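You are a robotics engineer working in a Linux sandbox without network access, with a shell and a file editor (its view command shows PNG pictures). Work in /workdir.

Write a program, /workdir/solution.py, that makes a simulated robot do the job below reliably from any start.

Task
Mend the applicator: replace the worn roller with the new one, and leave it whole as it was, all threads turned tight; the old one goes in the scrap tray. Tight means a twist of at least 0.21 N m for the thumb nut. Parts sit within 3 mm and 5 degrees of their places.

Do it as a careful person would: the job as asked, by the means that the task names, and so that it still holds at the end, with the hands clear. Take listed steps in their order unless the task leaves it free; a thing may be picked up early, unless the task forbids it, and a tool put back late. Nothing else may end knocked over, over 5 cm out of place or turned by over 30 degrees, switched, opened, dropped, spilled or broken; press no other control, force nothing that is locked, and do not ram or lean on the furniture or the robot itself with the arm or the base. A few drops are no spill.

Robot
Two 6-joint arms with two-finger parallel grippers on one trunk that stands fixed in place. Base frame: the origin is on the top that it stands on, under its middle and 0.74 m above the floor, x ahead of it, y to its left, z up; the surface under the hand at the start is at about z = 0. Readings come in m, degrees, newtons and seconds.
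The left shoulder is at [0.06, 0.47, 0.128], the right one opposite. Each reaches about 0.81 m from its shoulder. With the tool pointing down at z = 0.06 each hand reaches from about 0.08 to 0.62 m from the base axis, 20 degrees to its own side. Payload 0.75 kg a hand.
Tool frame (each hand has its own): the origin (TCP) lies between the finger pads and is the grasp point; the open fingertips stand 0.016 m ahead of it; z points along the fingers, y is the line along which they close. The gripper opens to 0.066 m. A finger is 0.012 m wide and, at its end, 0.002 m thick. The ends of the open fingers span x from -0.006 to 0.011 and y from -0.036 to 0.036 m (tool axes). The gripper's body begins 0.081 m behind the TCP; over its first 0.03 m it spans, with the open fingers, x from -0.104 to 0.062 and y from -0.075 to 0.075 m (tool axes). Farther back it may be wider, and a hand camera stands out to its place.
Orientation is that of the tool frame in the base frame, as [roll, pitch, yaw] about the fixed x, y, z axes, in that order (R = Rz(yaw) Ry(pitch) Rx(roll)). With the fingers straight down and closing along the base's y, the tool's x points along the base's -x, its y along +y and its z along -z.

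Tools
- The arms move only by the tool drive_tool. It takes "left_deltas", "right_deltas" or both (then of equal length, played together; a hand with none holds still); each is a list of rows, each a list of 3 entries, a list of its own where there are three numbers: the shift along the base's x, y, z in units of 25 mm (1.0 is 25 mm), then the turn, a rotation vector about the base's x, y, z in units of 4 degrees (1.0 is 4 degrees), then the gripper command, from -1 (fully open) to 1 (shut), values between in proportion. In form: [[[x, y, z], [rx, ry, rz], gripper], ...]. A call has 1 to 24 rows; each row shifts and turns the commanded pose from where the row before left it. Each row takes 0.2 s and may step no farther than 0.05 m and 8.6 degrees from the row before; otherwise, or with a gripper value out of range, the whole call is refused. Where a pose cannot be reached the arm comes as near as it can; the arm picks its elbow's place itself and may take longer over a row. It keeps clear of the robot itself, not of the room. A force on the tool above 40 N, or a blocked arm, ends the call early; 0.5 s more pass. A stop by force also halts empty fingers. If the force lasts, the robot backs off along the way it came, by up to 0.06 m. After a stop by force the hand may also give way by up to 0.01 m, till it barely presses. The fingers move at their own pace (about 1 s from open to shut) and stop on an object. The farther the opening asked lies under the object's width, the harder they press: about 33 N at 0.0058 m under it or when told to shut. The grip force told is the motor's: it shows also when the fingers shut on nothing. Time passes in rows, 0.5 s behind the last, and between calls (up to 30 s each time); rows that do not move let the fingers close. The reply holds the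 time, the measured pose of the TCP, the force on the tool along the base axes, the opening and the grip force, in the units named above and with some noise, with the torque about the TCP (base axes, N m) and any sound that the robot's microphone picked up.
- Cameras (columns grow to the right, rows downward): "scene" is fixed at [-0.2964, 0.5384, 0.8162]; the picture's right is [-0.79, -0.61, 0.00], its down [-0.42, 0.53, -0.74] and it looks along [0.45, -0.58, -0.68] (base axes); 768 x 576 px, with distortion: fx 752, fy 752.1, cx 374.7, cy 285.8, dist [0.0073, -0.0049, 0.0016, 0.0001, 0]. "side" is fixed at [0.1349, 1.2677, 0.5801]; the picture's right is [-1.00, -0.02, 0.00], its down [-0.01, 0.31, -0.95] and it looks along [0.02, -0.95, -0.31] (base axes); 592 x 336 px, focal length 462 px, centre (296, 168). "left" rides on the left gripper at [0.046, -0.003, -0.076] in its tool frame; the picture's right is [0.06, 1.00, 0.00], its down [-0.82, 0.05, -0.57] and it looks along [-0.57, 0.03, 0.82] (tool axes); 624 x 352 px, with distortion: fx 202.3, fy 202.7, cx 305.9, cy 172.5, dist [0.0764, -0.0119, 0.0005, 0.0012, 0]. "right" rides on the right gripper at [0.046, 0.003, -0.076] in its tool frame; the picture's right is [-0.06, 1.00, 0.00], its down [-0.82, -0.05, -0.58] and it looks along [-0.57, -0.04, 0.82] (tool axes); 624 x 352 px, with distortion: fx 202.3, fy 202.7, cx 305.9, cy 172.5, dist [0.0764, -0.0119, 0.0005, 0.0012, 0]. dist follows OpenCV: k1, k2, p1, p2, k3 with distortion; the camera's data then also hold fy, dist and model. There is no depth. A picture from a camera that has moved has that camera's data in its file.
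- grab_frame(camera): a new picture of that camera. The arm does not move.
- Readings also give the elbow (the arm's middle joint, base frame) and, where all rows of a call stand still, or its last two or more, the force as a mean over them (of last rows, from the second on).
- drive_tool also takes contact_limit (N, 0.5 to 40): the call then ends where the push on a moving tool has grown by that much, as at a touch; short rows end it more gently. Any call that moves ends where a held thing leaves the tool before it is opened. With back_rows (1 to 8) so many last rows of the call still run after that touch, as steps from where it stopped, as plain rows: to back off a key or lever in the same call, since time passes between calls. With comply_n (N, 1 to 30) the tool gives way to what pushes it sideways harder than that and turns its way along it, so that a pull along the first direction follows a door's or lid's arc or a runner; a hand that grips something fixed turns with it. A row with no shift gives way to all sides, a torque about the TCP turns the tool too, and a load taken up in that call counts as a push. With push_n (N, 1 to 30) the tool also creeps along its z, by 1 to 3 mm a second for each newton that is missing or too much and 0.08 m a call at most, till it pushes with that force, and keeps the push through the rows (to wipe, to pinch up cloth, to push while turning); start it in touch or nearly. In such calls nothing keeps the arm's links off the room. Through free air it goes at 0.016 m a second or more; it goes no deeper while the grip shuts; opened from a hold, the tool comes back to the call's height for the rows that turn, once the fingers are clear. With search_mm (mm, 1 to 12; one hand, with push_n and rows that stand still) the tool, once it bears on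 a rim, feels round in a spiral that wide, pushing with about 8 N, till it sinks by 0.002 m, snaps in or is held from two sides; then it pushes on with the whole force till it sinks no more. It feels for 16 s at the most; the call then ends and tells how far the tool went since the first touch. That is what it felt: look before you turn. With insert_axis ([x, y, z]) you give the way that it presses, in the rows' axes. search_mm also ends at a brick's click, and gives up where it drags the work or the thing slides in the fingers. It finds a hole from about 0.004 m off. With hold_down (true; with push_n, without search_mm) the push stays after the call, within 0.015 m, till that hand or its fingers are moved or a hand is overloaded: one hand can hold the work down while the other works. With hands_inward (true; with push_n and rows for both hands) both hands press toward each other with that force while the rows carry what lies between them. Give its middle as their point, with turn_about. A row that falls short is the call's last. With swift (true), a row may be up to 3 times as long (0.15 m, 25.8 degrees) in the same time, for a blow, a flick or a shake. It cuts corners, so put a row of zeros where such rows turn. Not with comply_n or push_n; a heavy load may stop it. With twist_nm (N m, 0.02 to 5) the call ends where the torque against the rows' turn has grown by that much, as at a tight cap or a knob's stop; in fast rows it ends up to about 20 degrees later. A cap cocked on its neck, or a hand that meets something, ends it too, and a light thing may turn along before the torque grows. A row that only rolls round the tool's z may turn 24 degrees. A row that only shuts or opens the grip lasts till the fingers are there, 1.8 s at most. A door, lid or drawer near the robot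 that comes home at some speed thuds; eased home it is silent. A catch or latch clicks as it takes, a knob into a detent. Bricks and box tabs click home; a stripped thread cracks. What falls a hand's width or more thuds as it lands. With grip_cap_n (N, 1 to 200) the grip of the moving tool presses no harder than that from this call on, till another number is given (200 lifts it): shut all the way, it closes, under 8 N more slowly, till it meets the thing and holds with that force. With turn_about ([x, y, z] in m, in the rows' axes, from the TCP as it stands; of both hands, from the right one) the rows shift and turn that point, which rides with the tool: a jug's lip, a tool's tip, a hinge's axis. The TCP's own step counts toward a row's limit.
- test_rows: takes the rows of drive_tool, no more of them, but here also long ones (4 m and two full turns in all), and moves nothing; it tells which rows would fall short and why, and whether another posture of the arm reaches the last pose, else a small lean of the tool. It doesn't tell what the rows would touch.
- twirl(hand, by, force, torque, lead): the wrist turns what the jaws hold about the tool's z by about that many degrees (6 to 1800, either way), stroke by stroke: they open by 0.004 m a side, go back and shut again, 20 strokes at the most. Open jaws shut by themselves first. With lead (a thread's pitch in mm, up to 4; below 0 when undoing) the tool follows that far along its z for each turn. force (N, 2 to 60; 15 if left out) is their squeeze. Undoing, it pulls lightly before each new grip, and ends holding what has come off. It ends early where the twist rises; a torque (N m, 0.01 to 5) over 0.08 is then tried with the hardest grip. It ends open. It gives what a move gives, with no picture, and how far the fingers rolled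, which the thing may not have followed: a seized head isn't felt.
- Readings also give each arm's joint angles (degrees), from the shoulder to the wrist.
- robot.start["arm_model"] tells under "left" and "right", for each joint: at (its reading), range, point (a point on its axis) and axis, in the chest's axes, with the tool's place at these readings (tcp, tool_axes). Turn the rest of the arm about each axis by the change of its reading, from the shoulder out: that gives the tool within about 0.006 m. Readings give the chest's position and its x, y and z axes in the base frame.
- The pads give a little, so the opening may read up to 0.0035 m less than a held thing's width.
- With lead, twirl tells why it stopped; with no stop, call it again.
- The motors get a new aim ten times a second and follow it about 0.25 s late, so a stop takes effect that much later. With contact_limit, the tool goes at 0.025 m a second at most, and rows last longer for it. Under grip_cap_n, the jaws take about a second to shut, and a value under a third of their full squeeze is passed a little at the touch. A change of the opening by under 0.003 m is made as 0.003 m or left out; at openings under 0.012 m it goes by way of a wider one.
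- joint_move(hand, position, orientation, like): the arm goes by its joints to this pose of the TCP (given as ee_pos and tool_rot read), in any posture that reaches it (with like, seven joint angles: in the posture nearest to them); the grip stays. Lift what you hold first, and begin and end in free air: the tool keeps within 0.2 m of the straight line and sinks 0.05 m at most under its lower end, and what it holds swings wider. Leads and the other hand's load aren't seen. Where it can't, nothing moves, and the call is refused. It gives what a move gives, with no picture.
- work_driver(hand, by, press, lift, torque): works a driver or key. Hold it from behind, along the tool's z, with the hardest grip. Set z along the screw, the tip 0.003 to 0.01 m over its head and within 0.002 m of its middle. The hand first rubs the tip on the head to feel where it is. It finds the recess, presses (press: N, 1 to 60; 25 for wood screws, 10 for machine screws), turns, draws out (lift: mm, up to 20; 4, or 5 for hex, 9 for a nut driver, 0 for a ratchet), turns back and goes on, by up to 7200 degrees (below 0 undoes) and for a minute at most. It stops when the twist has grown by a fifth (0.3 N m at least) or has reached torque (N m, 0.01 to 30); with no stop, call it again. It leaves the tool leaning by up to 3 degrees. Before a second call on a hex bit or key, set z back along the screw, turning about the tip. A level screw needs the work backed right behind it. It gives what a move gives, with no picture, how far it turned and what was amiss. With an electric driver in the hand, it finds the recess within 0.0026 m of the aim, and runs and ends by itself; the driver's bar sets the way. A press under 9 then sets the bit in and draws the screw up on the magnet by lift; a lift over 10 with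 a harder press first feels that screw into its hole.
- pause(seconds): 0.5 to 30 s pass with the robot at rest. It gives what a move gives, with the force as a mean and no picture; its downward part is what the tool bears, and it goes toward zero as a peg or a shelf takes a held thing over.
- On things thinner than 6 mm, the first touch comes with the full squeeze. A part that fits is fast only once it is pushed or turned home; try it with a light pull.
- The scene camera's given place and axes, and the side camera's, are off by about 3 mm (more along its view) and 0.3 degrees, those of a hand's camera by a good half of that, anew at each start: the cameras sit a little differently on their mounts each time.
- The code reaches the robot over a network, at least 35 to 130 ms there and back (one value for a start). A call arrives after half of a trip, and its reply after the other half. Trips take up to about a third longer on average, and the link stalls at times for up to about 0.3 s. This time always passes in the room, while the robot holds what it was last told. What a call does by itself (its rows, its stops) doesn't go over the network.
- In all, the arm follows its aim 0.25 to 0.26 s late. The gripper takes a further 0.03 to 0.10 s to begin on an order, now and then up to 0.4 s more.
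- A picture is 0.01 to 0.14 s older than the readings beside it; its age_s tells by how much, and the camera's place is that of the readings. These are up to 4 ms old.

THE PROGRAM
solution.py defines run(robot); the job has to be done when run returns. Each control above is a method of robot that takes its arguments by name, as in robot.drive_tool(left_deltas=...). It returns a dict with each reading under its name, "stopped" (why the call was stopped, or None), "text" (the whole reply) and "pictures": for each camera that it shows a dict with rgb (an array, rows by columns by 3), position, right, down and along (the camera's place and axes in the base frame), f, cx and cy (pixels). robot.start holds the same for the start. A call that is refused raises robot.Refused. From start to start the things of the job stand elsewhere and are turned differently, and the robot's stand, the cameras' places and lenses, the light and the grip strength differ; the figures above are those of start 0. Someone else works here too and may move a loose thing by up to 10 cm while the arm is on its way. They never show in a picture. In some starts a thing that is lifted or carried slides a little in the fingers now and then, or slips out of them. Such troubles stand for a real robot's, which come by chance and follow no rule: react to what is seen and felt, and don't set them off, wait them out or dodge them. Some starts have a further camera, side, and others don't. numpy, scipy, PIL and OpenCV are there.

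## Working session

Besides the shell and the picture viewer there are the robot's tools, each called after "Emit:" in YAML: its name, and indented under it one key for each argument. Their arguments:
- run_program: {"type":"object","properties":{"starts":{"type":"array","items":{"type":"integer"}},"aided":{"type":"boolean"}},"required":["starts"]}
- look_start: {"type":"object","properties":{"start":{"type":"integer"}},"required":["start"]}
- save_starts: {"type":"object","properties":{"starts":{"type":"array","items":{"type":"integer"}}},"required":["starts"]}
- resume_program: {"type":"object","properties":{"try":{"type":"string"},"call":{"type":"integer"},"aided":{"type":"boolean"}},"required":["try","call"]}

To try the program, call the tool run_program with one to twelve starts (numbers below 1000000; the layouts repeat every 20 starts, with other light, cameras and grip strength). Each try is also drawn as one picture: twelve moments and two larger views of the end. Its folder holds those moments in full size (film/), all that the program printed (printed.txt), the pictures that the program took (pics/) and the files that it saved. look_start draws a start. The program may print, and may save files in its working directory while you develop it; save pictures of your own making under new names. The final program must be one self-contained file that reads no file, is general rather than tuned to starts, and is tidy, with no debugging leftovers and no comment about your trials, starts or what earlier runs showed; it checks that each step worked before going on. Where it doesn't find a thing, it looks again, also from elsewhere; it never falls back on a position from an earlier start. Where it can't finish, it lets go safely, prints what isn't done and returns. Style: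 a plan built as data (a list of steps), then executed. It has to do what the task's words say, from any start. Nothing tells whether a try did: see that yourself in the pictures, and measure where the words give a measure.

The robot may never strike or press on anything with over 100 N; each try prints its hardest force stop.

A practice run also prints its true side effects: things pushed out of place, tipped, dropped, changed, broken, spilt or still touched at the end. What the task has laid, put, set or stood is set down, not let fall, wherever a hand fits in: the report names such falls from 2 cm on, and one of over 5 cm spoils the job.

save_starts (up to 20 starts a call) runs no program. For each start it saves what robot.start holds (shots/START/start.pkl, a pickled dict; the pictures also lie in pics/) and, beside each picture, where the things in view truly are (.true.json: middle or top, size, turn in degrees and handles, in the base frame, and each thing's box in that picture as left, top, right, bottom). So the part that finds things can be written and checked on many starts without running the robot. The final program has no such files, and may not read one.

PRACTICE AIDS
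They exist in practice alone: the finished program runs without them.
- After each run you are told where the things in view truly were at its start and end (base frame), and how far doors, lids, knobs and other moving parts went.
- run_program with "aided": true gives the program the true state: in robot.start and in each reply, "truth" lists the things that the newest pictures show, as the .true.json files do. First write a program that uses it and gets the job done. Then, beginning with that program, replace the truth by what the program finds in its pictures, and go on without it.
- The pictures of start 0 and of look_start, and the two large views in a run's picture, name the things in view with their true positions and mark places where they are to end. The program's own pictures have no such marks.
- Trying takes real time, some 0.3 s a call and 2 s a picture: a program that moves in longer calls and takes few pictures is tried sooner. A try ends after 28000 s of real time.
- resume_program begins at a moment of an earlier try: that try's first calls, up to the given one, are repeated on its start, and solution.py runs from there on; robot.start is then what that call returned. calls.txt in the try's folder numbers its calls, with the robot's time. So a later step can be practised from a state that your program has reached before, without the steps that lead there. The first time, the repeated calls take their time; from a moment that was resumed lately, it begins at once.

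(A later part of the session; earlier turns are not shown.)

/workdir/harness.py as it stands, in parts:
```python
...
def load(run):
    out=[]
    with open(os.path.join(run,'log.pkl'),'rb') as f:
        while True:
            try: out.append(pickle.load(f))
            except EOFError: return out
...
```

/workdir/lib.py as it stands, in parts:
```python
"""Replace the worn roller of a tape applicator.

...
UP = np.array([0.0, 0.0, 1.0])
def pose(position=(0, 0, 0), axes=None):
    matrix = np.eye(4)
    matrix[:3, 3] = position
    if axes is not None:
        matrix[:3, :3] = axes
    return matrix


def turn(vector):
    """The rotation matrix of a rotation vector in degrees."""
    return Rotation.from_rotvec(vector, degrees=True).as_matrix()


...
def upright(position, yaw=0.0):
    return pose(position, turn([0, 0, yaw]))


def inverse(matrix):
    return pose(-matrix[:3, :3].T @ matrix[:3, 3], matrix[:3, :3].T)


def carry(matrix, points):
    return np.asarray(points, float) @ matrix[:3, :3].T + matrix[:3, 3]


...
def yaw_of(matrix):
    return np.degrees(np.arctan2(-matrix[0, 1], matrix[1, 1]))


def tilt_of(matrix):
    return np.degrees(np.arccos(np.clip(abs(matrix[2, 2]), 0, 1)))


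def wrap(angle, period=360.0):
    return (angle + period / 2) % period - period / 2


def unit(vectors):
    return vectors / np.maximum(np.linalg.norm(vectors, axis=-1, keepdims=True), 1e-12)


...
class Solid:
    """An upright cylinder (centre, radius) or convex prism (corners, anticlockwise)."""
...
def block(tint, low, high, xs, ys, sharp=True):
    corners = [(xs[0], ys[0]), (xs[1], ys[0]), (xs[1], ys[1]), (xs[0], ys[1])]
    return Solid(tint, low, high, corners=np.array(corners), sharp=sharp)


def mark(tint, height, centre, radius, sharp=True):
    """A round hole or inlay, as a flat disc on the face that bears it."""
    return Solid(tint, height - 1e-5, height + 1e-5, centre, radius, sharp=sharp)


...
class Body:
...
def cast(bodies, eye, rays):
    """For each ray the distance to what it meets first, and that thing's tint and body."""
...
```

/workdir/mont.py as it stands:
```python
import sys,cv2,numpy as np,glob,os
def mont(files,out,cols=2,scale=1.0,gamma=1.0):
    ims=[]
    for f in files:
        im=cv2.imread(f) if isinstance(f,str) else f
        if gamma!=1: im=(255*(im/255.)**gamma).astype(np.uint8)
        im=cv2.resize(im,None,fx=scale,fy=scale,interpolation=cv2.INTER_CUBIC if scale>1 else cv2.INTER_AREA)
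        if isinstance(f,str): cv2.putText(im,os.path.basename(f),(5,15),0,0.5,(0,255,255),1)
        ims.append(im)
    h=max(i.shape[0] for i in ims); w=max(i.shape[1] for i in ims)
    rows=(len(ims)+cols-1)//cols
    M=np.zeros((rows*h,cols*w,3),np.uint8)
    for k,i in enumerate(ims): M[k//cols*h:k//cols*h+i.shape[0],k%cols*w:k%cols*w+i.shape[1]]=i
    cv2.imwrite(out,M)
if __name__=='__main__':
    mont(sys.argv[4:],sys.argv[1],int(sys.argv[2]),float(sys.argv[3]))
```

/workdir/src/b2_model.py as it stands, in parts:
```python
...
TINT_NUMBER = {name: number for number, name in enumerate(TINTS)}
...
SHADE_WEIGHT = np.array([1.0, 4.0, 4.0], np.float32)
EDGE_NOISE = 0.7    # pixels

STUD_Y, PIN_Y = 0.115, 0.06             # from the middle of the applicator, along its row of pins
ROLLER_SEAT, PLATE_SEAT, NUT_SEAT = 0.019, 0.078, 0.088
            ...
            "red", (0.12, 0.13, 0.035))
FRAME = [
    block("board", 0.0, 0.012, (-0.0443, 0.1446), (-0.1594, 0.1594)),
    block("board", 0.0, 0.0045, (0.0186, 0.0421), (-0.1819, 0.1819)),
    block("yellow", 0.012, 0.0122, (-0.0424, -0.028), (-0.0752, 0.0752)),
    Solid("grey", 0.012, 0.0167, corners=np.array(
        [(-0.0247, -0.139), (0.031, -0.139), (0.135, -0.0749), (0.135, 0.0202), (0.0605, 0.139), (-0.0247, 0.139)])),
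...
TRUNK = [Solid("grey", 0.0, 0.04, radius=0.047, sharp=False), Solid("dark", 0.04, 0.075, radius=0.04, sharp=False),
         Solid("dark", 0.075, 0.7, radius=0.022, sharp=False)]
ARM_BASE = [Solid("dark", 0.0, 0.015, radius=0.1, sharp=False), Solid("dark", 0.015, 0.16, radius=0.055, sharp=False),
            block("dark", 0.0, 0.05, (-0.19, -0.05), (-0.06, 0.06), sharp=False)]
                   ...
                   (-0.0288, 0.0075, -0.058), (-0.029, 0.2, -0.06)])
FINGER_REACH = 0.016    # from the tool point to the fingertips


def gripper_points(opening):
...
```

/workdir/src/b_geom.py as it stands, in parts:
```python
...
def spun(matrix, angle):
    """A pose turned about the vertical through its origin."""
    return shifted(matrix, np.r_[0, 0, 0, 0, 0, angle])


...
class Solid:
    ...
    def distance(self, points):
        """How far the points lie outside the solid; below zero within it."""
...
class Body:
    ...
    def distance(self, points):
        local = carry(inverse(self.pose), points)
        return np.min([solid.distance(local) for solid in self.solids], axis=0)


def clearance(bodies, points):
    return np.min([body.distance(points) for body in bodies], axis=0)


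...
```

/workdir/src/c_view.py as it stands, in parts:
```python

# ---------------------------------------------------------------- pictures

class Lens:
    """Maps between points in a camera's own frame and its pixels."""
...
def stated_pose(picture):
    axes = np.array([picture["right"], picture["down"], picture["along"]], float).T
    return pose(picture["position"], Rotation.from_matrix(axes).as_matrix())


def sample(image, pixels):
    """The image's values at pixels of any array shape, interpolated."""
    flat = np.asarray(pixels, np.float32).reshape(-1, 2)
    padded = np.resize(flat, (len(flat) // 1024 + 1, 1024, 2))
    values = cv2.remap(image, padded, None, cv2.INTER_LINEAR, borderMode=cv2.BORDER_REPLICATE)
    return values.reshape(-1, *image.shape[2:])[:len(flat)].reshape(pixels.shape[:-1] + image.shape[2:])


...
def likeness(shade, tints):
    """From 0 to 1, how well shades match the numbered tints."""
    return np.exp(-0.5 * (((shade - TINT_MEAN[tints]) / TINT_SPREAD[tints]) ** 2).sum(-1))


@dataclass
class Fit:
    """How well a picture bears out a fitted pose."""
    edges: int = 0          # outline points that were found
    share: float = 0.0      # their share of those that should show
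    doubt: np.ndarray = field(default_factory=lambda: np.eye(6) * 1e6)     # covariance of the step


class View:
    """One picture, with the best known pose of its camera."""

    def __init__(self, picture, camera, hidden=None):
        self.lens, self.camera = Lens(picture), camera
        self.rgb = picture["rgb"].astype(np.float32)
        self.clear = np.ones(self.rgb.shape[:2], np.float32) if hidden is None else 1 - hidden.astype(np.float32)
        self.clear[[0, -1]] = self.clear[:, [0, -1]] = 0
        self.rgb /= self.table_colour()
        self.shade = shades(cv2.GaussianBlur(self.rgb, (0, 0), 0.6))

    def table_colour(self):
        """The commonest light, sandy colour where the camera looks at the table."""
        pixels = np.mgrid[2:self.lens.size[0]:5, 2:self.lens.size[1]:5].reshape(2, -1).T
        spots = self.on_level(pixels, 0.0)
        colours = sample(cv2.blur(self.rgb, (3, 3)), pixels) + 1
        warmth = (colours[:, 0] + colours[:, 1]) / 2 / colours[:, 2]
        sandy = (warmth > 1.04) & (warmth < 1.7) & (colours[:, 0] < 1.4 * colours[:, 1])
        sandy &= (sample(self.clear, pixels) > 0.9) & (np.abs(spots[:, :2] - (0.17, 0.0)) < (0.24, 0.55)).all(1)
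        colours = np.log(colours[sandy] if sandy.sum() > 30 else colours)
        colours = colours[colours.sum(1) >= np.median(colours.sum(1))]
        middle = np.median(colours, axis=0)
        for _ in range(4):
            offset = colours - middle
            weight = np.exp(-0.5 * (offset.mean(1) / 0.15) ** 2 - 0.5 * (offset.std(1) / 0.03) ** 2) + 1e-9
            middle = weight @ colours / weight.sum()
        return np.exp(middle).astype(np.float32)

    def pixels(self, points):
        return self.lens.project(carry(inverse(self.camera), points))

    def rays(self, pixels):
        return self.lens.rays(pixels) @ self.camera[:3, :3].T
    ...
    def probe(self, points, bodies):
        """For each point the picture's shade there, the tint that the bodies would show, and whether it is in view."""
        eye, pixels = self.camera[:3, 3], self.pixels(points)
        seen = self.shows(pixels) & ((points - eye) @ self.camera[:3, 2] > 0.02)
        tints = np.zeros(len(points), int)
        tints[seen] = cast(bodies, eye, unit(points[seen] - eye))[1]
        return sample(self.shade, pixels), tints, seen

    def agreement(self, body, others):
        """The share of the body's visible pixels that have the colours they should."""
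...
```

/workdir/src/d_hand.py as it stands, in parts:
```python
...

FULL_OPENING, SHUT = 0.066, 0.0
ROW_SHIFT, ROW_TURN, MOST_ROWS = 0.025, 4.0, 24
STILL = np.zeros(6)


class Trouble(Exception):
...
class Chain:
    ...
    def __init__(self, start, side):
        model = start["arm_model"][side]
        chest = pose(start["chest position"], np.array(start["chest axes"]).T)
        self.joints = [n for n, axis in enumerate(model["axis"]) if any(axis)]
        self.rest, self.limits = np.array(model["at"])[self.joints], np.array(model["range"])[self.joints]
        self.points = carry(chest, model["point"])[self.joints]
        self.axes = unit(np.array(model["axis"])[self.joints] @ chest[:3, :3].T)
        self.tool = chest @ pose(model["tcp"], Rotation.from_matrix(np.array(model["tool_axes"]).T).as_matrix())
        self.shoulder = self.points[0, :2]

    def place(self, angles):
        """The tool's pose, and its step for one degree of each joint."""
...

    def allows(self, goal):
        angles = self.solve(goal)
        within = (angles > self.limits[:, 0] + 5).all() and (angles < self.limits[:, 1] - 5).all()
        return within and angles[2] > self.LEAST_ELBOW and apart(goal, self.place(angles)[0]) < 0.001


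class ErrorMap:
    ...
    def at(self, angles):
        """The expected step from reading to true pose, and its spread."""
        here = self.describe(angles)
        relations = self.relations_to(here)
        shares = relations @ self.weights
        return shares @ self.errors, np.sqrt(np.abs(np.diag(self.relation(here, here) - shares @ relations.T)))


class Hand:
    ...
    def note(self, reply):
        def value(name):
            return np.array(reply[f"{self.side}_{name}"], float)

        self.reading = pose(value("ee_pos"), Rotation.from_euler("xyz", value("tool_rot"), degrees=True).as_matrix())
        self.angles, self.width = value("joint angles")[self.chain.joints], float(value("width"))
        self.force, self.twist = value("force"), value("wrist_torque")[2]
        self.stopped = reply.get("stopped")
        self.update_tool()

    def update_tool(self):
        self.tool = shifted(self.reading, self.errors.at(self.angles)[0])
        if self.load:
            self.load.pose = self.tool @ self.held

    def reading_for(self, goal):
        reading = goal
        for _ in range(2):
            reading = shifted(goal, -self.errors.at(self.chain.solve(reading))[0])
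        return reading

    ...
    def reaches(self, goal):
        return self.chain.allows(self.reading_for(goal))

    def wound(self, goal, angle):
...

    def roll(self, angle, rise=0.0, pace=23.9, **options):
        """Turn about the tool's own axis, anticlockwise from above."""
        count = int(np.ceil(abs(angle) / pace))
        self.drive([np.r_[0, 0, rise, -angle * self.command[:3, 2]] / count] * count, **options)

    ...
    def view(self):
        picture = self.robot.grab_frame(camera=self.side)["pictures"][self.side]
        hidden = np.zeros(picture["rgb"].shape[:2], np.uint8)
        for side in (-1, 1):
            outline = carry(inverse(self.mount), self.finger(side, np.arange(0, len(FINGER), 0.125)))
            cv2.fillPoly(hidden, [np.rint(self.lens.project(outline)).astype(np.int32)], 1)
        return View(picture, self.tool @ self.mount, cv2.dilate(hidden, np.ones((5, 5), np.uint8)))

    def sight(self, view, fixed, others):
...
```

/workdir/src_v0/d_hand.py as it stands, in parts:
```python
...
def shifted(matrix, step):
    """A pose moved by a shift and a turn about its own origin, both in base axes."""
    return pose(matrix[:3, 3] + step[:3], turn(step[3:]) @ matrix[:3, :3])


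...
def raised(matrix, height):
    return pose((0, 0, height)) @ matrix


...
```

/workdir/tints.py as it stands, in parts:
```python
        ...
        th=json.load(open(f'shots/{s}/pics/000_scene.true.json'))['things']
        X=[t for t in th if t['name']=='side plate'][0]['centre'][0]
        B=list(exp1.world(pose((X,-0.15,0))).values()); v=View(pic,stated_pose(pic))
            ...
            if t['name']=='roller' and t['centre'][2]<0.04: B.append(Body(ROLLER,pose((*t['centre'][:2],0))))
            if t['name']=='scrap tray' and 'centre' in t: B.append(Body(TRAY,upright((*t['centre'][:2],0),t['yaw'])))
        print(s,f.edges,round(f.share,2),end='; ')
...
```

View /workdir/view/m.png

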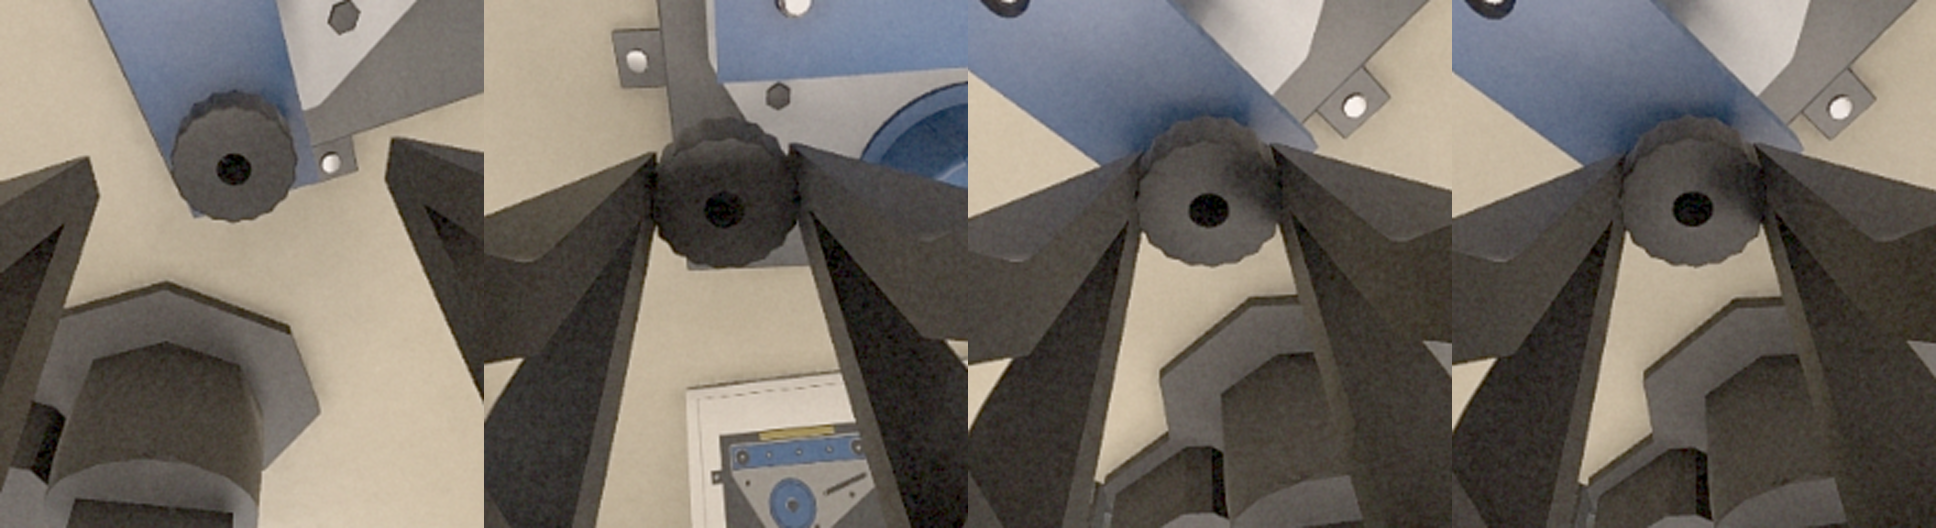

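```bash
cd /workdir && python3 - <<'E'
import re
p='src/b2_model.py'; s=open(p).read()
old=s[s.index('@dataclass\nclass Kind'):s.index('FRAME = [')]
new='''@dataclass
class Kind:
    """A sort of thing: its solids, with the origin under its middle, and how it is held."""
    solids: list
    tint: str               # the colour by which it is sought
    size: tuple
    round: bool = False
    hold: float = 0.0       # height of the tool point over its foot
    most_lean: float = 0.0  # how far the tool may lean from its axis when it is fitted

    @property
    def opening(self):
        return min(FULL_OPENING, self.size[0] + 0.022)

    def footprint(self):
        """Points along its foot; discs of its own width around them cover the foot."""
        run = (self.size[1] - self.size[0]) / 2 + (0.0 if self.round else 0.008)
        return np.linspace(-run, run, 1 + int(run / 0.008))[:, None] * (0, 1, 0)


def roller_kind(tint):
    solids = [Solid(tint, 0.0, 0.056, radius=0.0206)]
    for height, out in ((0.0, -2e-5), (0.056, 2e-5)):
        solids += [mark("white", height, (0.0, 0.0), 0.0115), mark("hole", height + out, (0.0, 0.0), 0.0055)]
    return Kind(solids, tint, (0.042, 0.042, 0.056), round=True, hold=0.044, most_lean=30.0)


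ROLLER, WORN_ROLLER = roller_kind("orange"), roller_kind("brown")
NUT = Kind([Solid("dark", 0.0, 0.006, radius=0.009, sharp=False), Solid("dark", 0.006, 0.018, radius=0.0152),
            mark("hole", 0.018, (0.0, 0.0), 0.004)], "dark", (0.031, 0.031, 0.018), round=True, hold=0.0205,
           most_lean=4.0)
PLATE = Kind([block("blue", 0.0, 0.01, (-0.02, 0.02), (-0.135, 0.135)),
              *[mark("hole", 0.01, (0.0, y), 0.0056) for y in (-PIN_Y, 0.0, PIN_Y)],
              *[mark("hole", 0.01, (0.0, y), 0.0046, sharp=False) for y in (-STUD_Y, STUD_Y)]],
             "blue", (0.04, 0.27, 0.01), hold=0.0175, most_lean=15.0)
TRAY_FLOOR = 0.004
TRAY = Kind([block("red", 0.0, TRAY_FLOOR, (-0.06, 0.06), (-0.065, 0.065)),
             *[block("red", 0.0, 0.035, xs, (-0.065, 0.065)) for xs in ((-0.06, -0.056), (0.056, 0.06))],
             *[block("red", 0.0, 0.035, (-0.06, 0.06), ys) for ys in ((-0.065, -0.061), (0.061, 0.065))]],
            "red", (0.12, 0.13, 0.035))
'''
s=s.replace(old,new)
s=s.replace("FINGER_REACH = 0.016    # from the tool point to the fingertips\n","FINGER_REACH = 0.016    # from the tool point to the fingertips\nFULL_OPENING, SHUT = 0.066, 0.0\n")
open(p,'w').write(s)

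p='src/d_hand.py'; s=open(p).read()
s=s.replace("FULL_OPENING, SHUT = 0.066, 0.0\n","")
s=s.replace('''    def allows(self, goal):
''','''    def span(self, goal):
        """How far from the shoulder the wrist is in this pose."""
        return np.linalg.norm(carry(goal @ inverse(self.tool), self.points[4]) - self.points[1])

    def allows(self, goal):
''')
s=s.replace('''        self.shoulder = self.points[0, :2]
''','''        self.shoulder = self.points[0, :2]
        self.length = np.linalg.norm(np.diff(self.points[[1, 2, 4]], axis=0), axis=1).sum()
''')
s=s.replace('''        return self.chain.allows(self.reading_for(goal))
''','''        return self.chain.span(goal) < self.chain.length and self.chain.allows(self.reading_for(goal))

    def eased(self, goal):
        """The goal, leaning outward as far as it takes to reach it."""
        axis = np.cross(unit(np.r_[goal[:2, 3] - self.chain.shoulder, 0]), UP)
        leaning = (shifted(goal, np.r_[0, 0, 0, lean * axis]) for lean in range(0, 36, 5))
        return next(filter(self.reaches, leaning), goal)
''')
s=s.replace('''    def roll(self, angle''','''    def take(self, part):
        """Count the part between the shut fingers as held; the pads centre and square it."""
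        held = inverse(self.tool) @ part.pose
        across = held[1, :3] * (1, part.kind.round, 0)
        centre = carry(held, (0, 0, part.kind.hold)) * (1, 0, 1)
        axes = turn(np.degrees(np.cross(held[:3, :3] @ unit(across), (0, 1, 0)))) @ held[:3, :3]
        self.load, self.held, part.state = part, raised_along(pose(centre, axes), -part.kind.hold), HELD
        self.update_tool()

    def roll(self, angle''')
s=s.replace("raised_along(pose(centre, axes), -part.kind.hold)","pose(centre - axes[:, 2] * part.kind.hold, axes)")
s=s.replace('''STILL = np.zeros(6)
''','''STILL = np.zeros(6)
SEATED, LOOSE, HELD, LOST = "on the applicator", "loose", "held", "lost"
''')
s=s.replace('''        return View(picture, self.tool @ self.mount, cv2.dilate(hidden, np.ones((5, 5), np.uint8)))
''','''        hidden = cv2.dilate(hidden, np.ones((5, 5), np.uint8))
        return View(picture, self.tool @ self.mount, hidden, self.errors.at(self.angles)[1][3:].max())
''')
s=s.replace('''            self.update_tool()
        view.camera = self.tool @ self.mount
''','''            self.update_tool()
        view.camera, view.unsteady = self.tool @ self.mount, self.errors.at(self.angles)[1][3:].max()
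''')
open(p,'w').write(s)

p='src/c_view.py'; s=open(p).read()
s=s.replace('''    """One picture, with the best known pose of its camera."""

    def __init__(self, picture, camera, hidden=None):
        self.lens, self.camera = Lens(picture), camera
''','''    """One picture, with the best known pose of its camera, which may be off by unsteady degrees."""

    def __init__(self, picture, camera, hidden=None, unsteady=0.0):
        self.lens, self.camera, self.unsteady = Lens(picture), camera, unsteady
''')
open(p,'w').write(s)
E
cat > src/e_bench.py <<'E'

# ---------------------------------------------------------------- the bench and the things on it

CELL = 0.004
GRID = np.mgrid[-0.16:0.48:CELL, -0.6:0.6:CELL, 0:1].reshape(3, 160, 300).transpose(1, 2, 0)


def cell_of(points):
    """The places of points in GRID, as pixels of an image that has a value for each cell."""
    return ((points - GRID[0, 0]) / CELL)[..., 1::-1]


class Part(Body):
    """A loose thing; seat is its pose in the mended applicator."""

    def __init__(self, name, kind, seat=None):
        super().__init__(kind.solids, seat)
        self.name, self.kind, self.seat = name, kind, seat
        self.state = LOST if seat is None else SEATED

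    def middle(self):
        return carry(self.pose, (0, 0, self.kind.size[2] / 2))


class Bench:
    """What the pictures have shown of the bench."""

    def __init__(self, shoulders):
        self.robot_bodies = [Body(TRUNK, pose())] + [Body(ARM_BASE, pose((*place, 0))) for place in shoulders]
        self.frame, self.parts = None, {}
        self.bare = np.zeros(GRID.shape[:2], bool)

    def bodies(self, *but):
        known = [self.frame] * bool(self.frame) + [part for part in self.parts.values() if part.state != LOST]
        return [body for body in known + self.robot_bodies if body not in but]

    def landmarks(self):
        seated = [part for part in self.parts.values() if part.state == SEATED and part.kind is not NUT]
        return [self.frame] + seated

    def table_cells(self, view, points):
        """Which of the points on the table are in plain view, and which of them look like the table."""
        shade, tints, seen = view.probe(points, self.bodies())
        seen &= tints == TINT_NUMBER["table"]
        return seen, seen & (np.abs(shade - (-0.3, 0.005, 0.0)) < (0.75, 0.05, 0.03)).all(1)

    def map_table(self, view):
        eye = view.camera[:3, 3]
        cells = ~self.bare & (np.linalg.norm(GRID - eye, axis=-1) < 2 * eye[2])
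        self.bare[cells] = self.table_cells(view, GRID[cells])[1]

    def is_bare(self, view, kind, place):
        """Whether nothing unknown shows where a thing is to be set down; if it does, the map learns of it."""
        feet = carry(place, kind.footprint())
        cells = np.linalg.norm(GRID[:, :, None] - feet, axis=-1).min(-1) < kind.size[0] / 2 + 0.015
        seen, bare = self.table_cells(view, GRID[cells])
        free = bare.sum() >= 0.8 * seen.sum()
        self.bare[cells] &= free | bare | ~seen
        return free

    def free_places(self, part, near):
        """Upright poses for a part on bare table with room for the fingers, the nearest to a point first."""
        others = [body for body in self.bodies(part) if getattr(body, "state", None) != HELD]
        free = cv2.morphologyEx(self.bare.astype(np.uint8), cv2.MORPH_CLOSE, np.ones((3, 3), np.uint8))
        free = free & (clearance(others, GRID + 0.003 * UP) > 0)
        room = CELL * cv2.distanceTransform(np.pad(free, 1), cv2.DIST_L2, 5)[1:-1, 1:-1] - part.kind.size[0] / 2
        spots, options = GRID[::3, ::3].reshape(-1, 3), []
        for swing in [0] if part.kind.round else range(-75, 91, 15):
            yaw = swing + (0 if part.kind.round else yaw_of(part.seat))
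            margin = sample(room, cell_of(spots[:, None] + carry(upright((0, 0, 0), yaw), part.kind.footprint())))
            margin = margin.min(1)
            cost = np.linalg.norm(spots[:, :2] - near[:2], axis=1) + 4 * np.maximum(0.04 - margin, 0) + abs(swing) / 1500
            options += [(cost[n], n, yaw) for n in np.flatnonzero(margin > 0.015)]
        return (upright(spots[n], yaw) for _, n, yaw in sorted(options)[:400])

    def floor_under(self, point, *but):
        """The height of what lies under a point."""
        return 0.2 - cast(self.bodies(*but), np.r_[point[:2], 0.2], np.array([[1e-6, 0.0, -1.0]]))[0][0]

    # -- finding things

    def sightings(self, view, kind, level, others, count):
        """The places at a level where the picture has most of the colour and outline of a kind of thing."""
        shade, tints, seen = view.probe(GRID.reshape(-1, 3) + (level + kind.size[2] / 2) * UP, others)
        own, expected = likeness(shade, TINT_NUMBER[kind.tint]) ** 0.5, likeness(shade, tints) ** 0.5
        match = (own / (own + expected + 0.1) * seen * (tints != TINT_NUMBER[kind.tint])).reshape(GRID.shape[:2])
        half = np.array(kind.size[:2]) / 2
        span = np.arange(-int(np.hypot(*half) / CELL) - 4, int(np.hypot(*half) / CELL) + 5) * CELL
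        offsets = np.stack(np.meshgrid(span, span, indexing="ij"), -1)
        yaws, scores = [0] if kind.round else range(-90, 90, 6), []
        for yaw in yaws:
            outside = (np.abs(offsets @ turn([0, 0, yaw])[:2, :2]) - half).max(-1)
            inside, ring = outside < 0, (outside > 0.005) & (outside < 0.016)
            kernel = inside / inside.sum() - 0.7 * ring / ring.sum()
            scores.append(cv2.filter2D(match.astype(np.float32), -1, kernel, borderType=cv2.BORDER_CONSTANT))
        scores = np.array(scores)
        for _ in range(count):
            turned, row, column = np.unravel_index(scores.argmax(), scores.shape)
            if scores.max() < 0.12:
                return
            yield upright(GRID[row, column] + level * UP, yaws[turned])
            scores[:, np.linalg.norm(GRID - GRID[row, column], axis=-1) < 1.5 * half[0]] = 0

    def match(self, view, part, guess, slack, swing=5.0):
        """Fit a resting part to the picture from a guess; how well it fits (0 to 1), and its pose."""
        trial, others = Body(part.solids, guess), self.bodies(part)
        middle = carry(guess, (0, 0, part.kind.size[2] / 2))
        drift = np.radians(view.unsteady) * np.linalg.norm(middle - view.camera[:3, 3])
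        swing = 0.0 if part.kind.round and tilt_of(guess) < 10 else swing
        fit = view.fit([trial], others, pose(middle), np.r_[np.array([slack, slack, 0.0005]) + drift,
                                                            view.unsteady, view.unsteady, swing])
        return fit.share * view.agreement(trial, others) * (fit.edges >= 10), trial.pose

    def confirm(self, view, part):
        """Whether a part shows about where it is believed to be; if so, its pose is corrected."""
        score, place = self.match(view, part, part.pose, 0.006)
        if score > GOOD_MATCH:
            part.pose = place
        return score > GOOD_MATCH

    def hunt(self, view, part):
        """Seek a part anywhere in the picture."""
        guesses = []
        for place in self.sightings(view, part.kind, 0.0, self.bodies(part), 3):
            if part.pose is not None and abs(wrap(yaw_of(place) - yaw_of(part.pose))) > 90:
                place = spun(place, 180)
            guesses.append(raised(place, self.floor_under(place[:3, 3], part)))
        score, place = max((self.match(view, part, guess, 0.01) for guess in guesses),
                           key=lambda result: result[0], default=(0.0, None))
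        if score > GOOD_MATCH:
            part.pose, part.state = place, LOOSE
        return score > GOOD_MATCH

    def find_applicator(self, view):
        """Seek the whole applicator by its side plate, and list its parts."""
        best, slant = (GOOD_MATCH, None), view.unsteady
        for bar in self.sightings(view, PLATE, PLATE_SEAT, self.robot_bodies, 2):
            for half_turn in (0, 180):
                frame = Body(FRAME, spun(raised(bar, -PLATE_SEAT), half_turn))
                plate = Body(PLATE.solids, raised(frame.pose, PLATE_SEAT))
                spread = np.r_[np.array([0.008, 0.008, 0.002]) + 0.005 * slant, slant, slant, 4.0]
                fit = view.fit([frame, plate], self.robot_bodies, plate.pose, spread)
                score = fit.share * view.agreement(frame, [plate] + self.robot_bodies)
                best = max(best, (score, frame.pose), key=lambda result: result[0])
        if best[1] is None:
            return False
        self.frame = Body(FRAME, upright(best[1][:3, 3] * (1, 1, 0), yaw_of(best[1])))
        for name, kind, y, height in (
                ("side plate", PLATE, 0.0, PLATE_SEAT), ("first nut", NUT, -STUD_Y, NUT_SEAT),
                ("second nut", NUT, STUD_Y, NUT_SEAT), ("worn roller", WORN_ROLLER, -PIN_Y, ROLLER_SEAT),
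                ("sound roller", ROLLER, PIN_Y, ROLLER_SEAT)):
            self.parts[name] = Part(name, kind, self.frame.pose @ pose((0, y, height)))
        self.parts.update({name: Part(name, kind) for name, kind in (("new roller", ROLLER), ("scrap tray", TRAY))})
        self.tell_rollers_apart(view)
        return True

    def tell_rollers_apart(self, view):
        """Decide by their colours which pin bears the worn roller; the new one is to take its place."""
        worn, sound = self.parts["worn roller"], self.parts["sound roller"]
        others = self.bodies(worn, sound)

        def score(*places):
            return sum(view.agreement(Body(part.solids, place), others) for part, place in zip((worn, sound), places))

        if score(sound.pose, worn.pose) > score(worn.pose, sound.pose):
            worn.pose, sound.pose = worn.seat, sound.seat = sound.seat, worn.seat
        self.parts["new roller"].seat = worn.seat
E
sed -i 's/^EDGE_NOISE = 0.7    # pixels/EDGE_NOISE = 0.7    # pixels\nGOOD_MATCH = 0.35   # least product of the shares of outline and of colour that must be as modelled/' src/b2_model.py
echo a_head b_geom b2_model c_view d_hand e_bench > src/order.txt; python3 build.py
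cat > t3.py <<'E'
from lib import *
import pickle,json,time,sys
from geo0 import draw
from mont import mont
np.set_printoptions(suppress=True,precision=1,linewidth=200)
ims=[]
for n in range(20):
    s=pickle.load(open(f'shots/{n}/start.pkl','rb')); T=json.load(open(__import__('glob').glob(f'shots/{n}/pics/*scene.true.json')[0]))['things']
    t=time.time()
    pic=s['pictures']['scene']; v=View(pic,stated_pose(pic)); b=Bench([(0.06,0.47),(0.06,-0.47)])
    ok=b.find_applicator(v)
    tr={x['name']:x for x in T if 'centre' in x and (x['name']!='roller' or x['centre'][2]<0.04)}
    out=f"{n} {ok} "
    if ok:
        out+=f"frame err {1e3*(b.frame.pose[:2,3]-tr['side plate']['centre'][:2])} yaw {yaw_of(b.frame.pose):.2f} worn y {b.parts['worn roller'].pose[1,3]:.3f}"
        for name,tn in (('new roller','roller'),('scrap tray','scrap tray')):
            p=b.parts[name]; f=b.hunt(v,p)
            out+=f" | {name} {f}"
            if f and tn in tr: out+=f" {1e3*(p.pose[:2,3]-tr[tn]['centre'][:2])} s {b.match(v,p,p.pose,.003)[0]:.2f} yaw {yaw_of(p.pose):.0f}/{tr[tn]['yaw']}"
        b.map_table(v)
        im=np.repeat((b.bare*200).astype(np.uint8)[...,None],3,2)
        im[clearance(b.bodies(),GRID+0.003*UP)<0]=(200,80,0)
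        for name,near in (('first nut',(0.25,-0.36)),('second nut',(0.25,-0.36)),('side plate',b.frame.pose[:2,3]),('worn roller',(0.19,0.0))):
            p=b.parts[name]; pl=next(b.free_places(p,np.array(near)),None)
            if pl is None: out+=' NO PLACE '+name; continue
            p.pose=pl; im[p.distance(GRID+0.008*UP)<0]=(0,0,255)
        ims.append(cv2.resize(im[::-1,::-1],None,fx=1.5,fy=1.5,interpolation=cv2.INTER_NEAREST))
    print(out,round(time.time()-t,1),flush=True)
mont(ims,'view/m.png',4,1)
E
python3 t3.py
```

```text
0 True frame err [ 3.2 -6.1] yaw -0.13 worn y -0.216 | new roller True [ 4.8 -5.2] s 0.75 yaw 0/179.0 | scrap tray True [ 2.3 -3.1] s 0.36 yaw -0/-90.0 4.0
1 True frame err [-3.9 -6.4] yaw 0.07 worn y -0.216 | new roller True [-5.3 -7.1] s 0.77 yaw -0/70.0 | scrap tray False 3.9
2 True frame err [ 3.1 -4.6] yaw 0.30 worn y -0.215 | new roller True [ 0.4 -6.3] s 0.77 yaw 0/32.0 | scrap tray True [-6.9 -7.4] s 0.53 yaw -90/-90.0 3.9
3 True frame err [-4.6 -5.5] yaw 0.02 worn y -0.215 | new roller True [-6.3 -2.7] s 0.77 yaw 0/-106.0 | scrap tray False 3.1
4 True frame err [16.5 -0.2] yaw 0.30 worn y -0.210 | new roller True [15.1  0.4] s 0.79 yaw -0/-77.0 | scrap tray False 3.9
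5 True frame err [ 5.3 -2.9] yaw -0.07 worn y -0.213 | new roller True [ 4.8 -3. ] s 0.79 yaw 0/-67.0 | scrap tray False 3.7
6 True frame err [-2.7  0.7] yaw 0.17 worn y -0.209 | new roller True [-4.3  2.1] s 0.68 yaw 0/70.0 | scrap tray False 3.5
7 True frame err [-3.1 -3.9] yaw -0.19 worn y -0.214 | new roller True [-4.  -4.5] s 0.75 yaw -0/-175.0 | scrap tray True [-10.5  -3.4] s 0.53 yaw 90/-90.0 4.3
8 True frame err [-0.5  2.3] yaw 0.26 worn y -0.208 | new roller True [-3.2  5.3] s 0.74 yaw -0/87.0 | scrap tray False 3.8
9 True frame err [-1.6  2.7] yaw -0.44 worn y -0.207 | new roller True [-6.  7.] s 0.68 yaw -0/141.0 | scrap tray False 3.7
10 True frame err [ 1.4 -6.1] yaw -0.11 worn y -0.216 | new roller True [ -0.  -10.5] s 0.64 yaw 0/-102.0 | scrap tray True [-2.2 -7.7] s 0.37 yaw -0/-90.0 4.2
11 True frame err [ 7.3 -0.6] yaw 0.15 worn y -0.211 | new roller True [5.5 1.4] s 0.76 yaw -0/-158.0 | scrap tray False 3.7
12 True frame err [-7.   3.4] yaw 0.14 worn y -0.207 | new roller True [-13.8   6.2] s 0.72 yaw 0/-118.0 | scrap tray False 3.6
13 True frame err [-0.4 -4.1] yaw 0.24 worn y -0.214 | new roller True [-2.9 -2. ] s 0.84 yaw 0/-18.0 | scrap tray False 3.6
14 True frame err [-1.6  1.9] yaw 0.27 worn y -0.208 | new roller True [1. 4.] s 0.90 yaw 0/-30.0 | scrap tray False 3.4
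15 True frame err [4.2 0.1] yaw 0.32 worn y -0.210 | new roller True [3.5 1.1] s 0.82 yaw 0/-110.0 | scrap tray True [ 3.  -0.4] s 0.51 yaw 0/-90.0 3.9
16 True frame err [-1.7 -2.7] yaw -0.00 worn y -0.213 | new roller True [-4.1  1.1] s 0.67 yaw -0/127.0 | scrap tray True [-4.5 -1.4] s 0.41 yaw -2/88.0 3.4
17 True frame err [1.3 3.3] yaw 0.01 worn y -0.207 | new roller True [-4.8  9.5] s 0.67 yaw -0/25.0 | scrap tray False 3.6
18 True frame err [-3.6 -0.9] yaw 0.07 worn y -0.211 | new roller True [-2.1  0.9] s 0.86 yaw 0/115.0 | scrap tray True 3.5
19 True frame err [0.9 2.4] yaw 0.23 worn y -0.208 | new roller True [0.2 3.7] s 0.72 yaw -0/145.0 | scrap tray False 3.8
```

View /workdir/view/m.png

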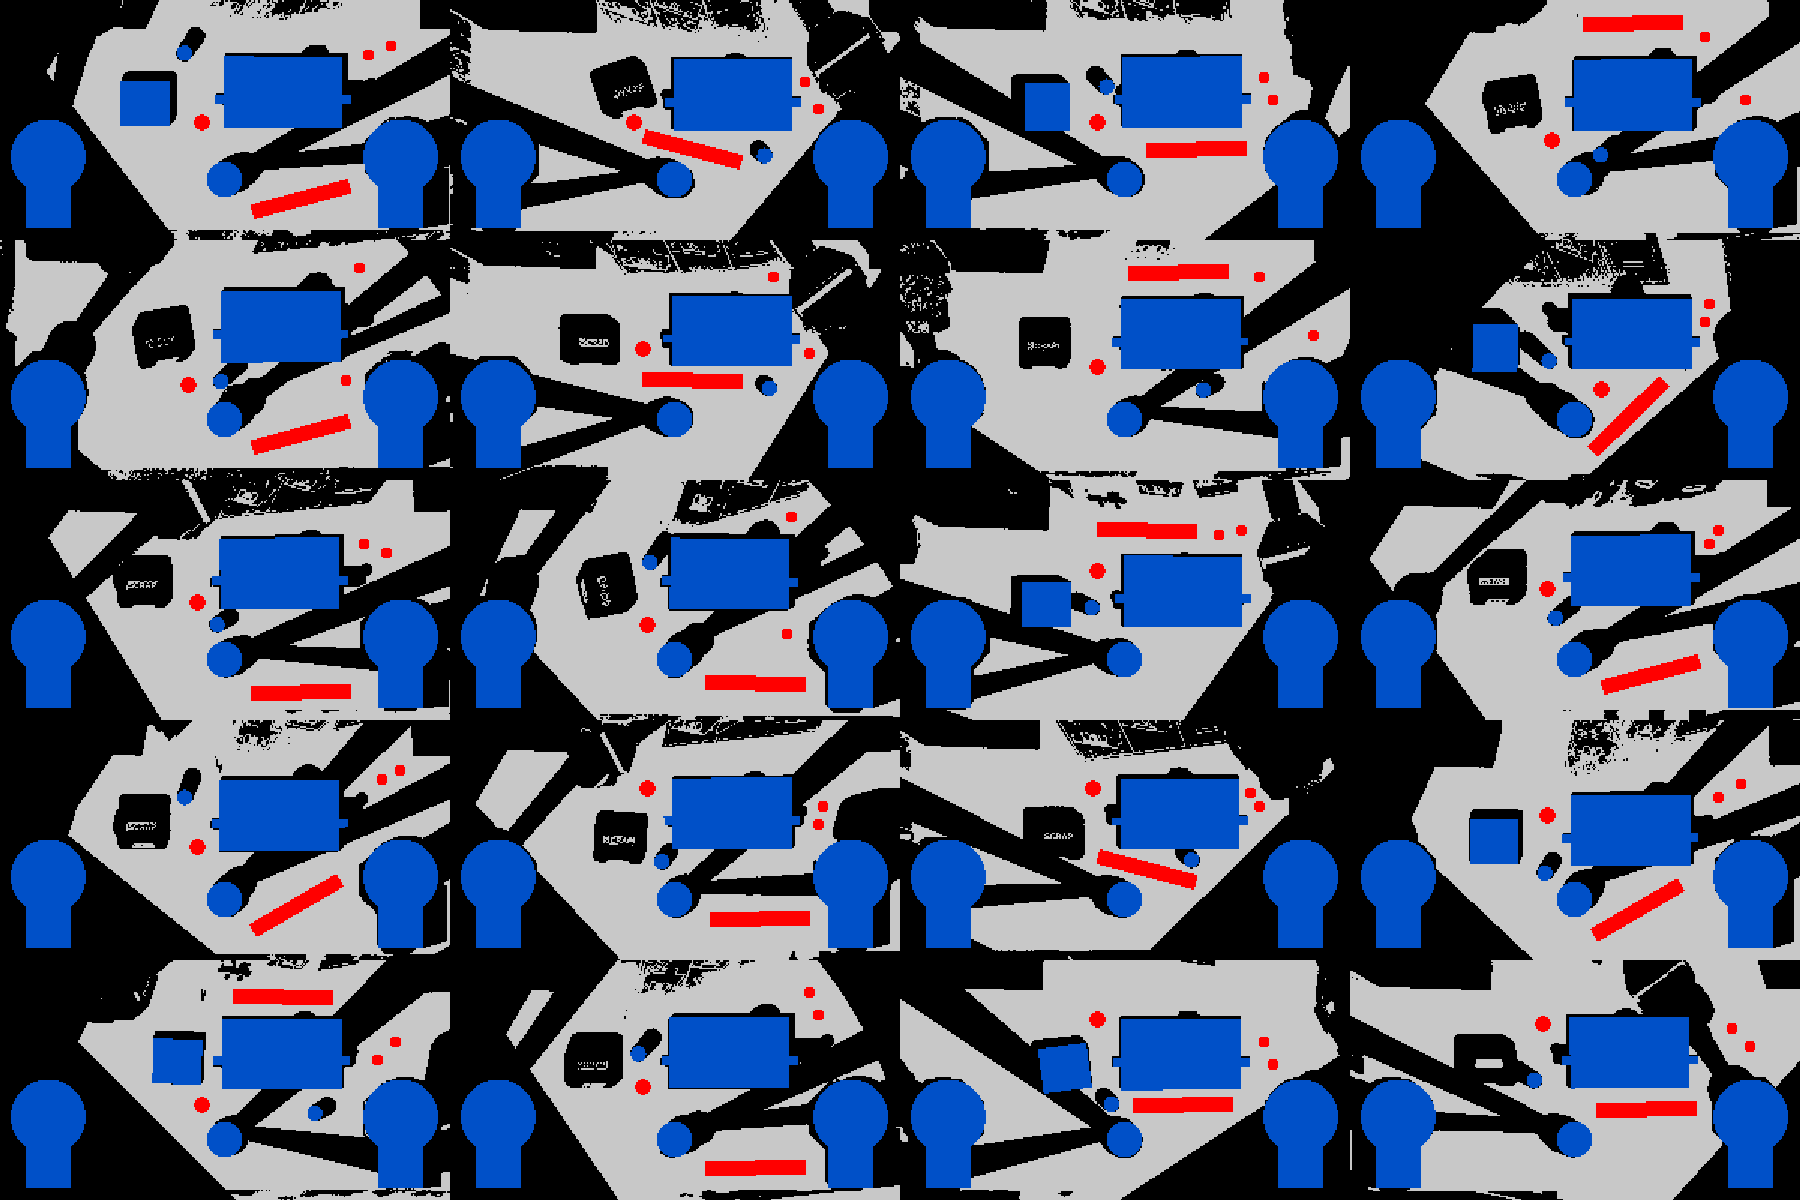

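```bash
cd /workdir && cat > t4.py <<'E'
from lib import *
import pickle,json,glob
from mont import mont
ims=[]
for n in (0,1,3,9,13,16,14,18):
    s=pickle.load(open(f'shots/{n}/start.pkl','rb'))
    for cam in ('scene','left'):
        T=json.load(open(glob.glob(f'shots/{n}/pics/*{cam}.true.json')[0]))['things']
        for x in T:
            if x['name']=='scrap tray' and 'box' in x:
                print(n,cam,x,[y for y in T if 'top' in y])
                l,t,r,b=x['box']; im=s['pictures'][cam]['rgb'][max(t-10,0):b+10,max(l-10,0):r+10,::-1]
                if im.size: ims.append(cv2.resize(im,(420,380),interpolation=cv2.INTER_CUBIC))
mont(ims[:12],'view/z0.png',4,1)
E
python3 t4.py
```

```text
0 scene {'name': 'scrap tray', 'centre': [0.2, 0.215, 0.018], 'size': [0.13, 0.12, 0.035], 'yaw': -90.0, 'tilt': 0, 'foot_top_z': [0.0, 0.035], 'box': [152, 388, 290, 512]} [{'name': 'scrap tray', 'top': [0.2, 0.215, 0.004], 'size': [0.12, 0.11], 'yaw': -90.0}]
1 scene {'name': 'scrap tray', 'centre': [0.24, 0.128, 0.018], 'size': [0.13, 0.12, 0.035], 'yaw': 109.0, 'tilt': 0, 'foot_top_z': [0.0, 0.035], 'box': [286, 253, 381, 333]} [{'name': 'scrap tray', 'top': [0.24, 0.128, 0.004], 'size': [0.12, 0.11], 'yaw': 109.0}]
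3 scene {'name': 'scrap tray', 'centre': [0.193, 0.175, 0.018], 'size': [0.13, 0.12, 0.035], 'yaw': 100.0, 'tilt': 0, 'foot_top_z': [0.0, 0.035], 'box': [141, 383, 277, 506]} [{'name': 'scrap tray', 'top': [0.193, 0.175, 0.004], 'size': [0.12, 0.11], 'yaw': 100.0}]
3 left {'name': 'scrap tray', 'centre': [0.193, 0.175, 0.018], 'size': [0.13, 0.12, 0.035], 'yaw': 100.0, 'tilt': 0, 'foot_top_z': [0.0, 0.035], 'box': [378, -16, 521, 48]} [{'name': 'scrap tray', 'top': [0.193, 0.175, 0.004], 'size': [0.12, 0.11], 'yaw': 100.0}]
9 scene {'name': 'scrap tray', 'centre': [0.182, 0.184, 0.018], 'size': [0.13, 0.12, 0.035], 'yaw': 12.0, 'tilt': 0, 'foot_top_z': [0.0, 0.035], 'box': [156, 377, 274, 470]} [{'name': 'scrap tray', 'top': [0.182, 0.184, 0.004], 'size': [0.12, 0.11], 'yaw': 12.0}]
9 left {'name': 'scrap tray', 'centre': [0.182, 0.184, 0.018], 'size': [0.13, 0.12, 0.035], 'yaw': 12.0, 'tilt': 0, 'foot_top_z': [0.0, 0.035], 'box': [392, -17, 535, 63]} [{'name': 'scrap tray', 'top': [0.182, 0.184, 0.004], 'size': [0.12, 0.11], 'yaw': 12.0}]
13 scene {'name': 'scrap tray', 'centre': [0.159, 0.152, 0.018], 'size': [0.13, 0.12, 0.035], 'yaw': -94.0, 'tilt': 0, 'foot_top_z': [0.0, 0.035], 'box': [192, 382, 300, 487]} [{'name': 'scrap tray', 'top': [0.159, 0.152, 0.004], 'size': [0.12, 0.11], 'yaw': -94.0}]
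13 left {'name': 'scrap tray', 'centre': [0.159, 0.152, 0.018], 'size': [0.13, 0.12, 0.035], 'yaw': -94.0, 'tilt': 0, 'foot_top_z': [0.0, 0.035], 'box': [344, -13, 471, 9]} [{'name': 'scrap tray', 'top': [0.159, 0.152, 0.004], 'size': [0.12, 0.11], 'yaw': -94.0}]
16 scene {'name': 'scrap tray', 'centre': [0.212, 0.127, 0.018], 'size': [0.13, 0.12, 0.035], 'yaw': 88.0, 'tilt': 0, 'foot_top_z': [0.0, 0.035], 'box': [139, 387, 271, 515]} [{'name': 'scrap tray', 'top': [0.212, 0.127, 0.004], 'size': [0.12, 0.11], 'yaw': 88.0}]
16 left {'name': 'scrap tray', 'centre': [0.212, 0.127, 0.018], 'size': [0.13, 0.12, 0.035], 'yaw': 88.0, 'tilt': 0, 'foot_top_z': [0.0, 0.035], 'box': [347, -15, 497, 84]} [{'name': 'scrap tray', 'top': [0.212, 0.127, 0.004], 'size': [0.12, 0.11], 'yaw': 88.0}]
```

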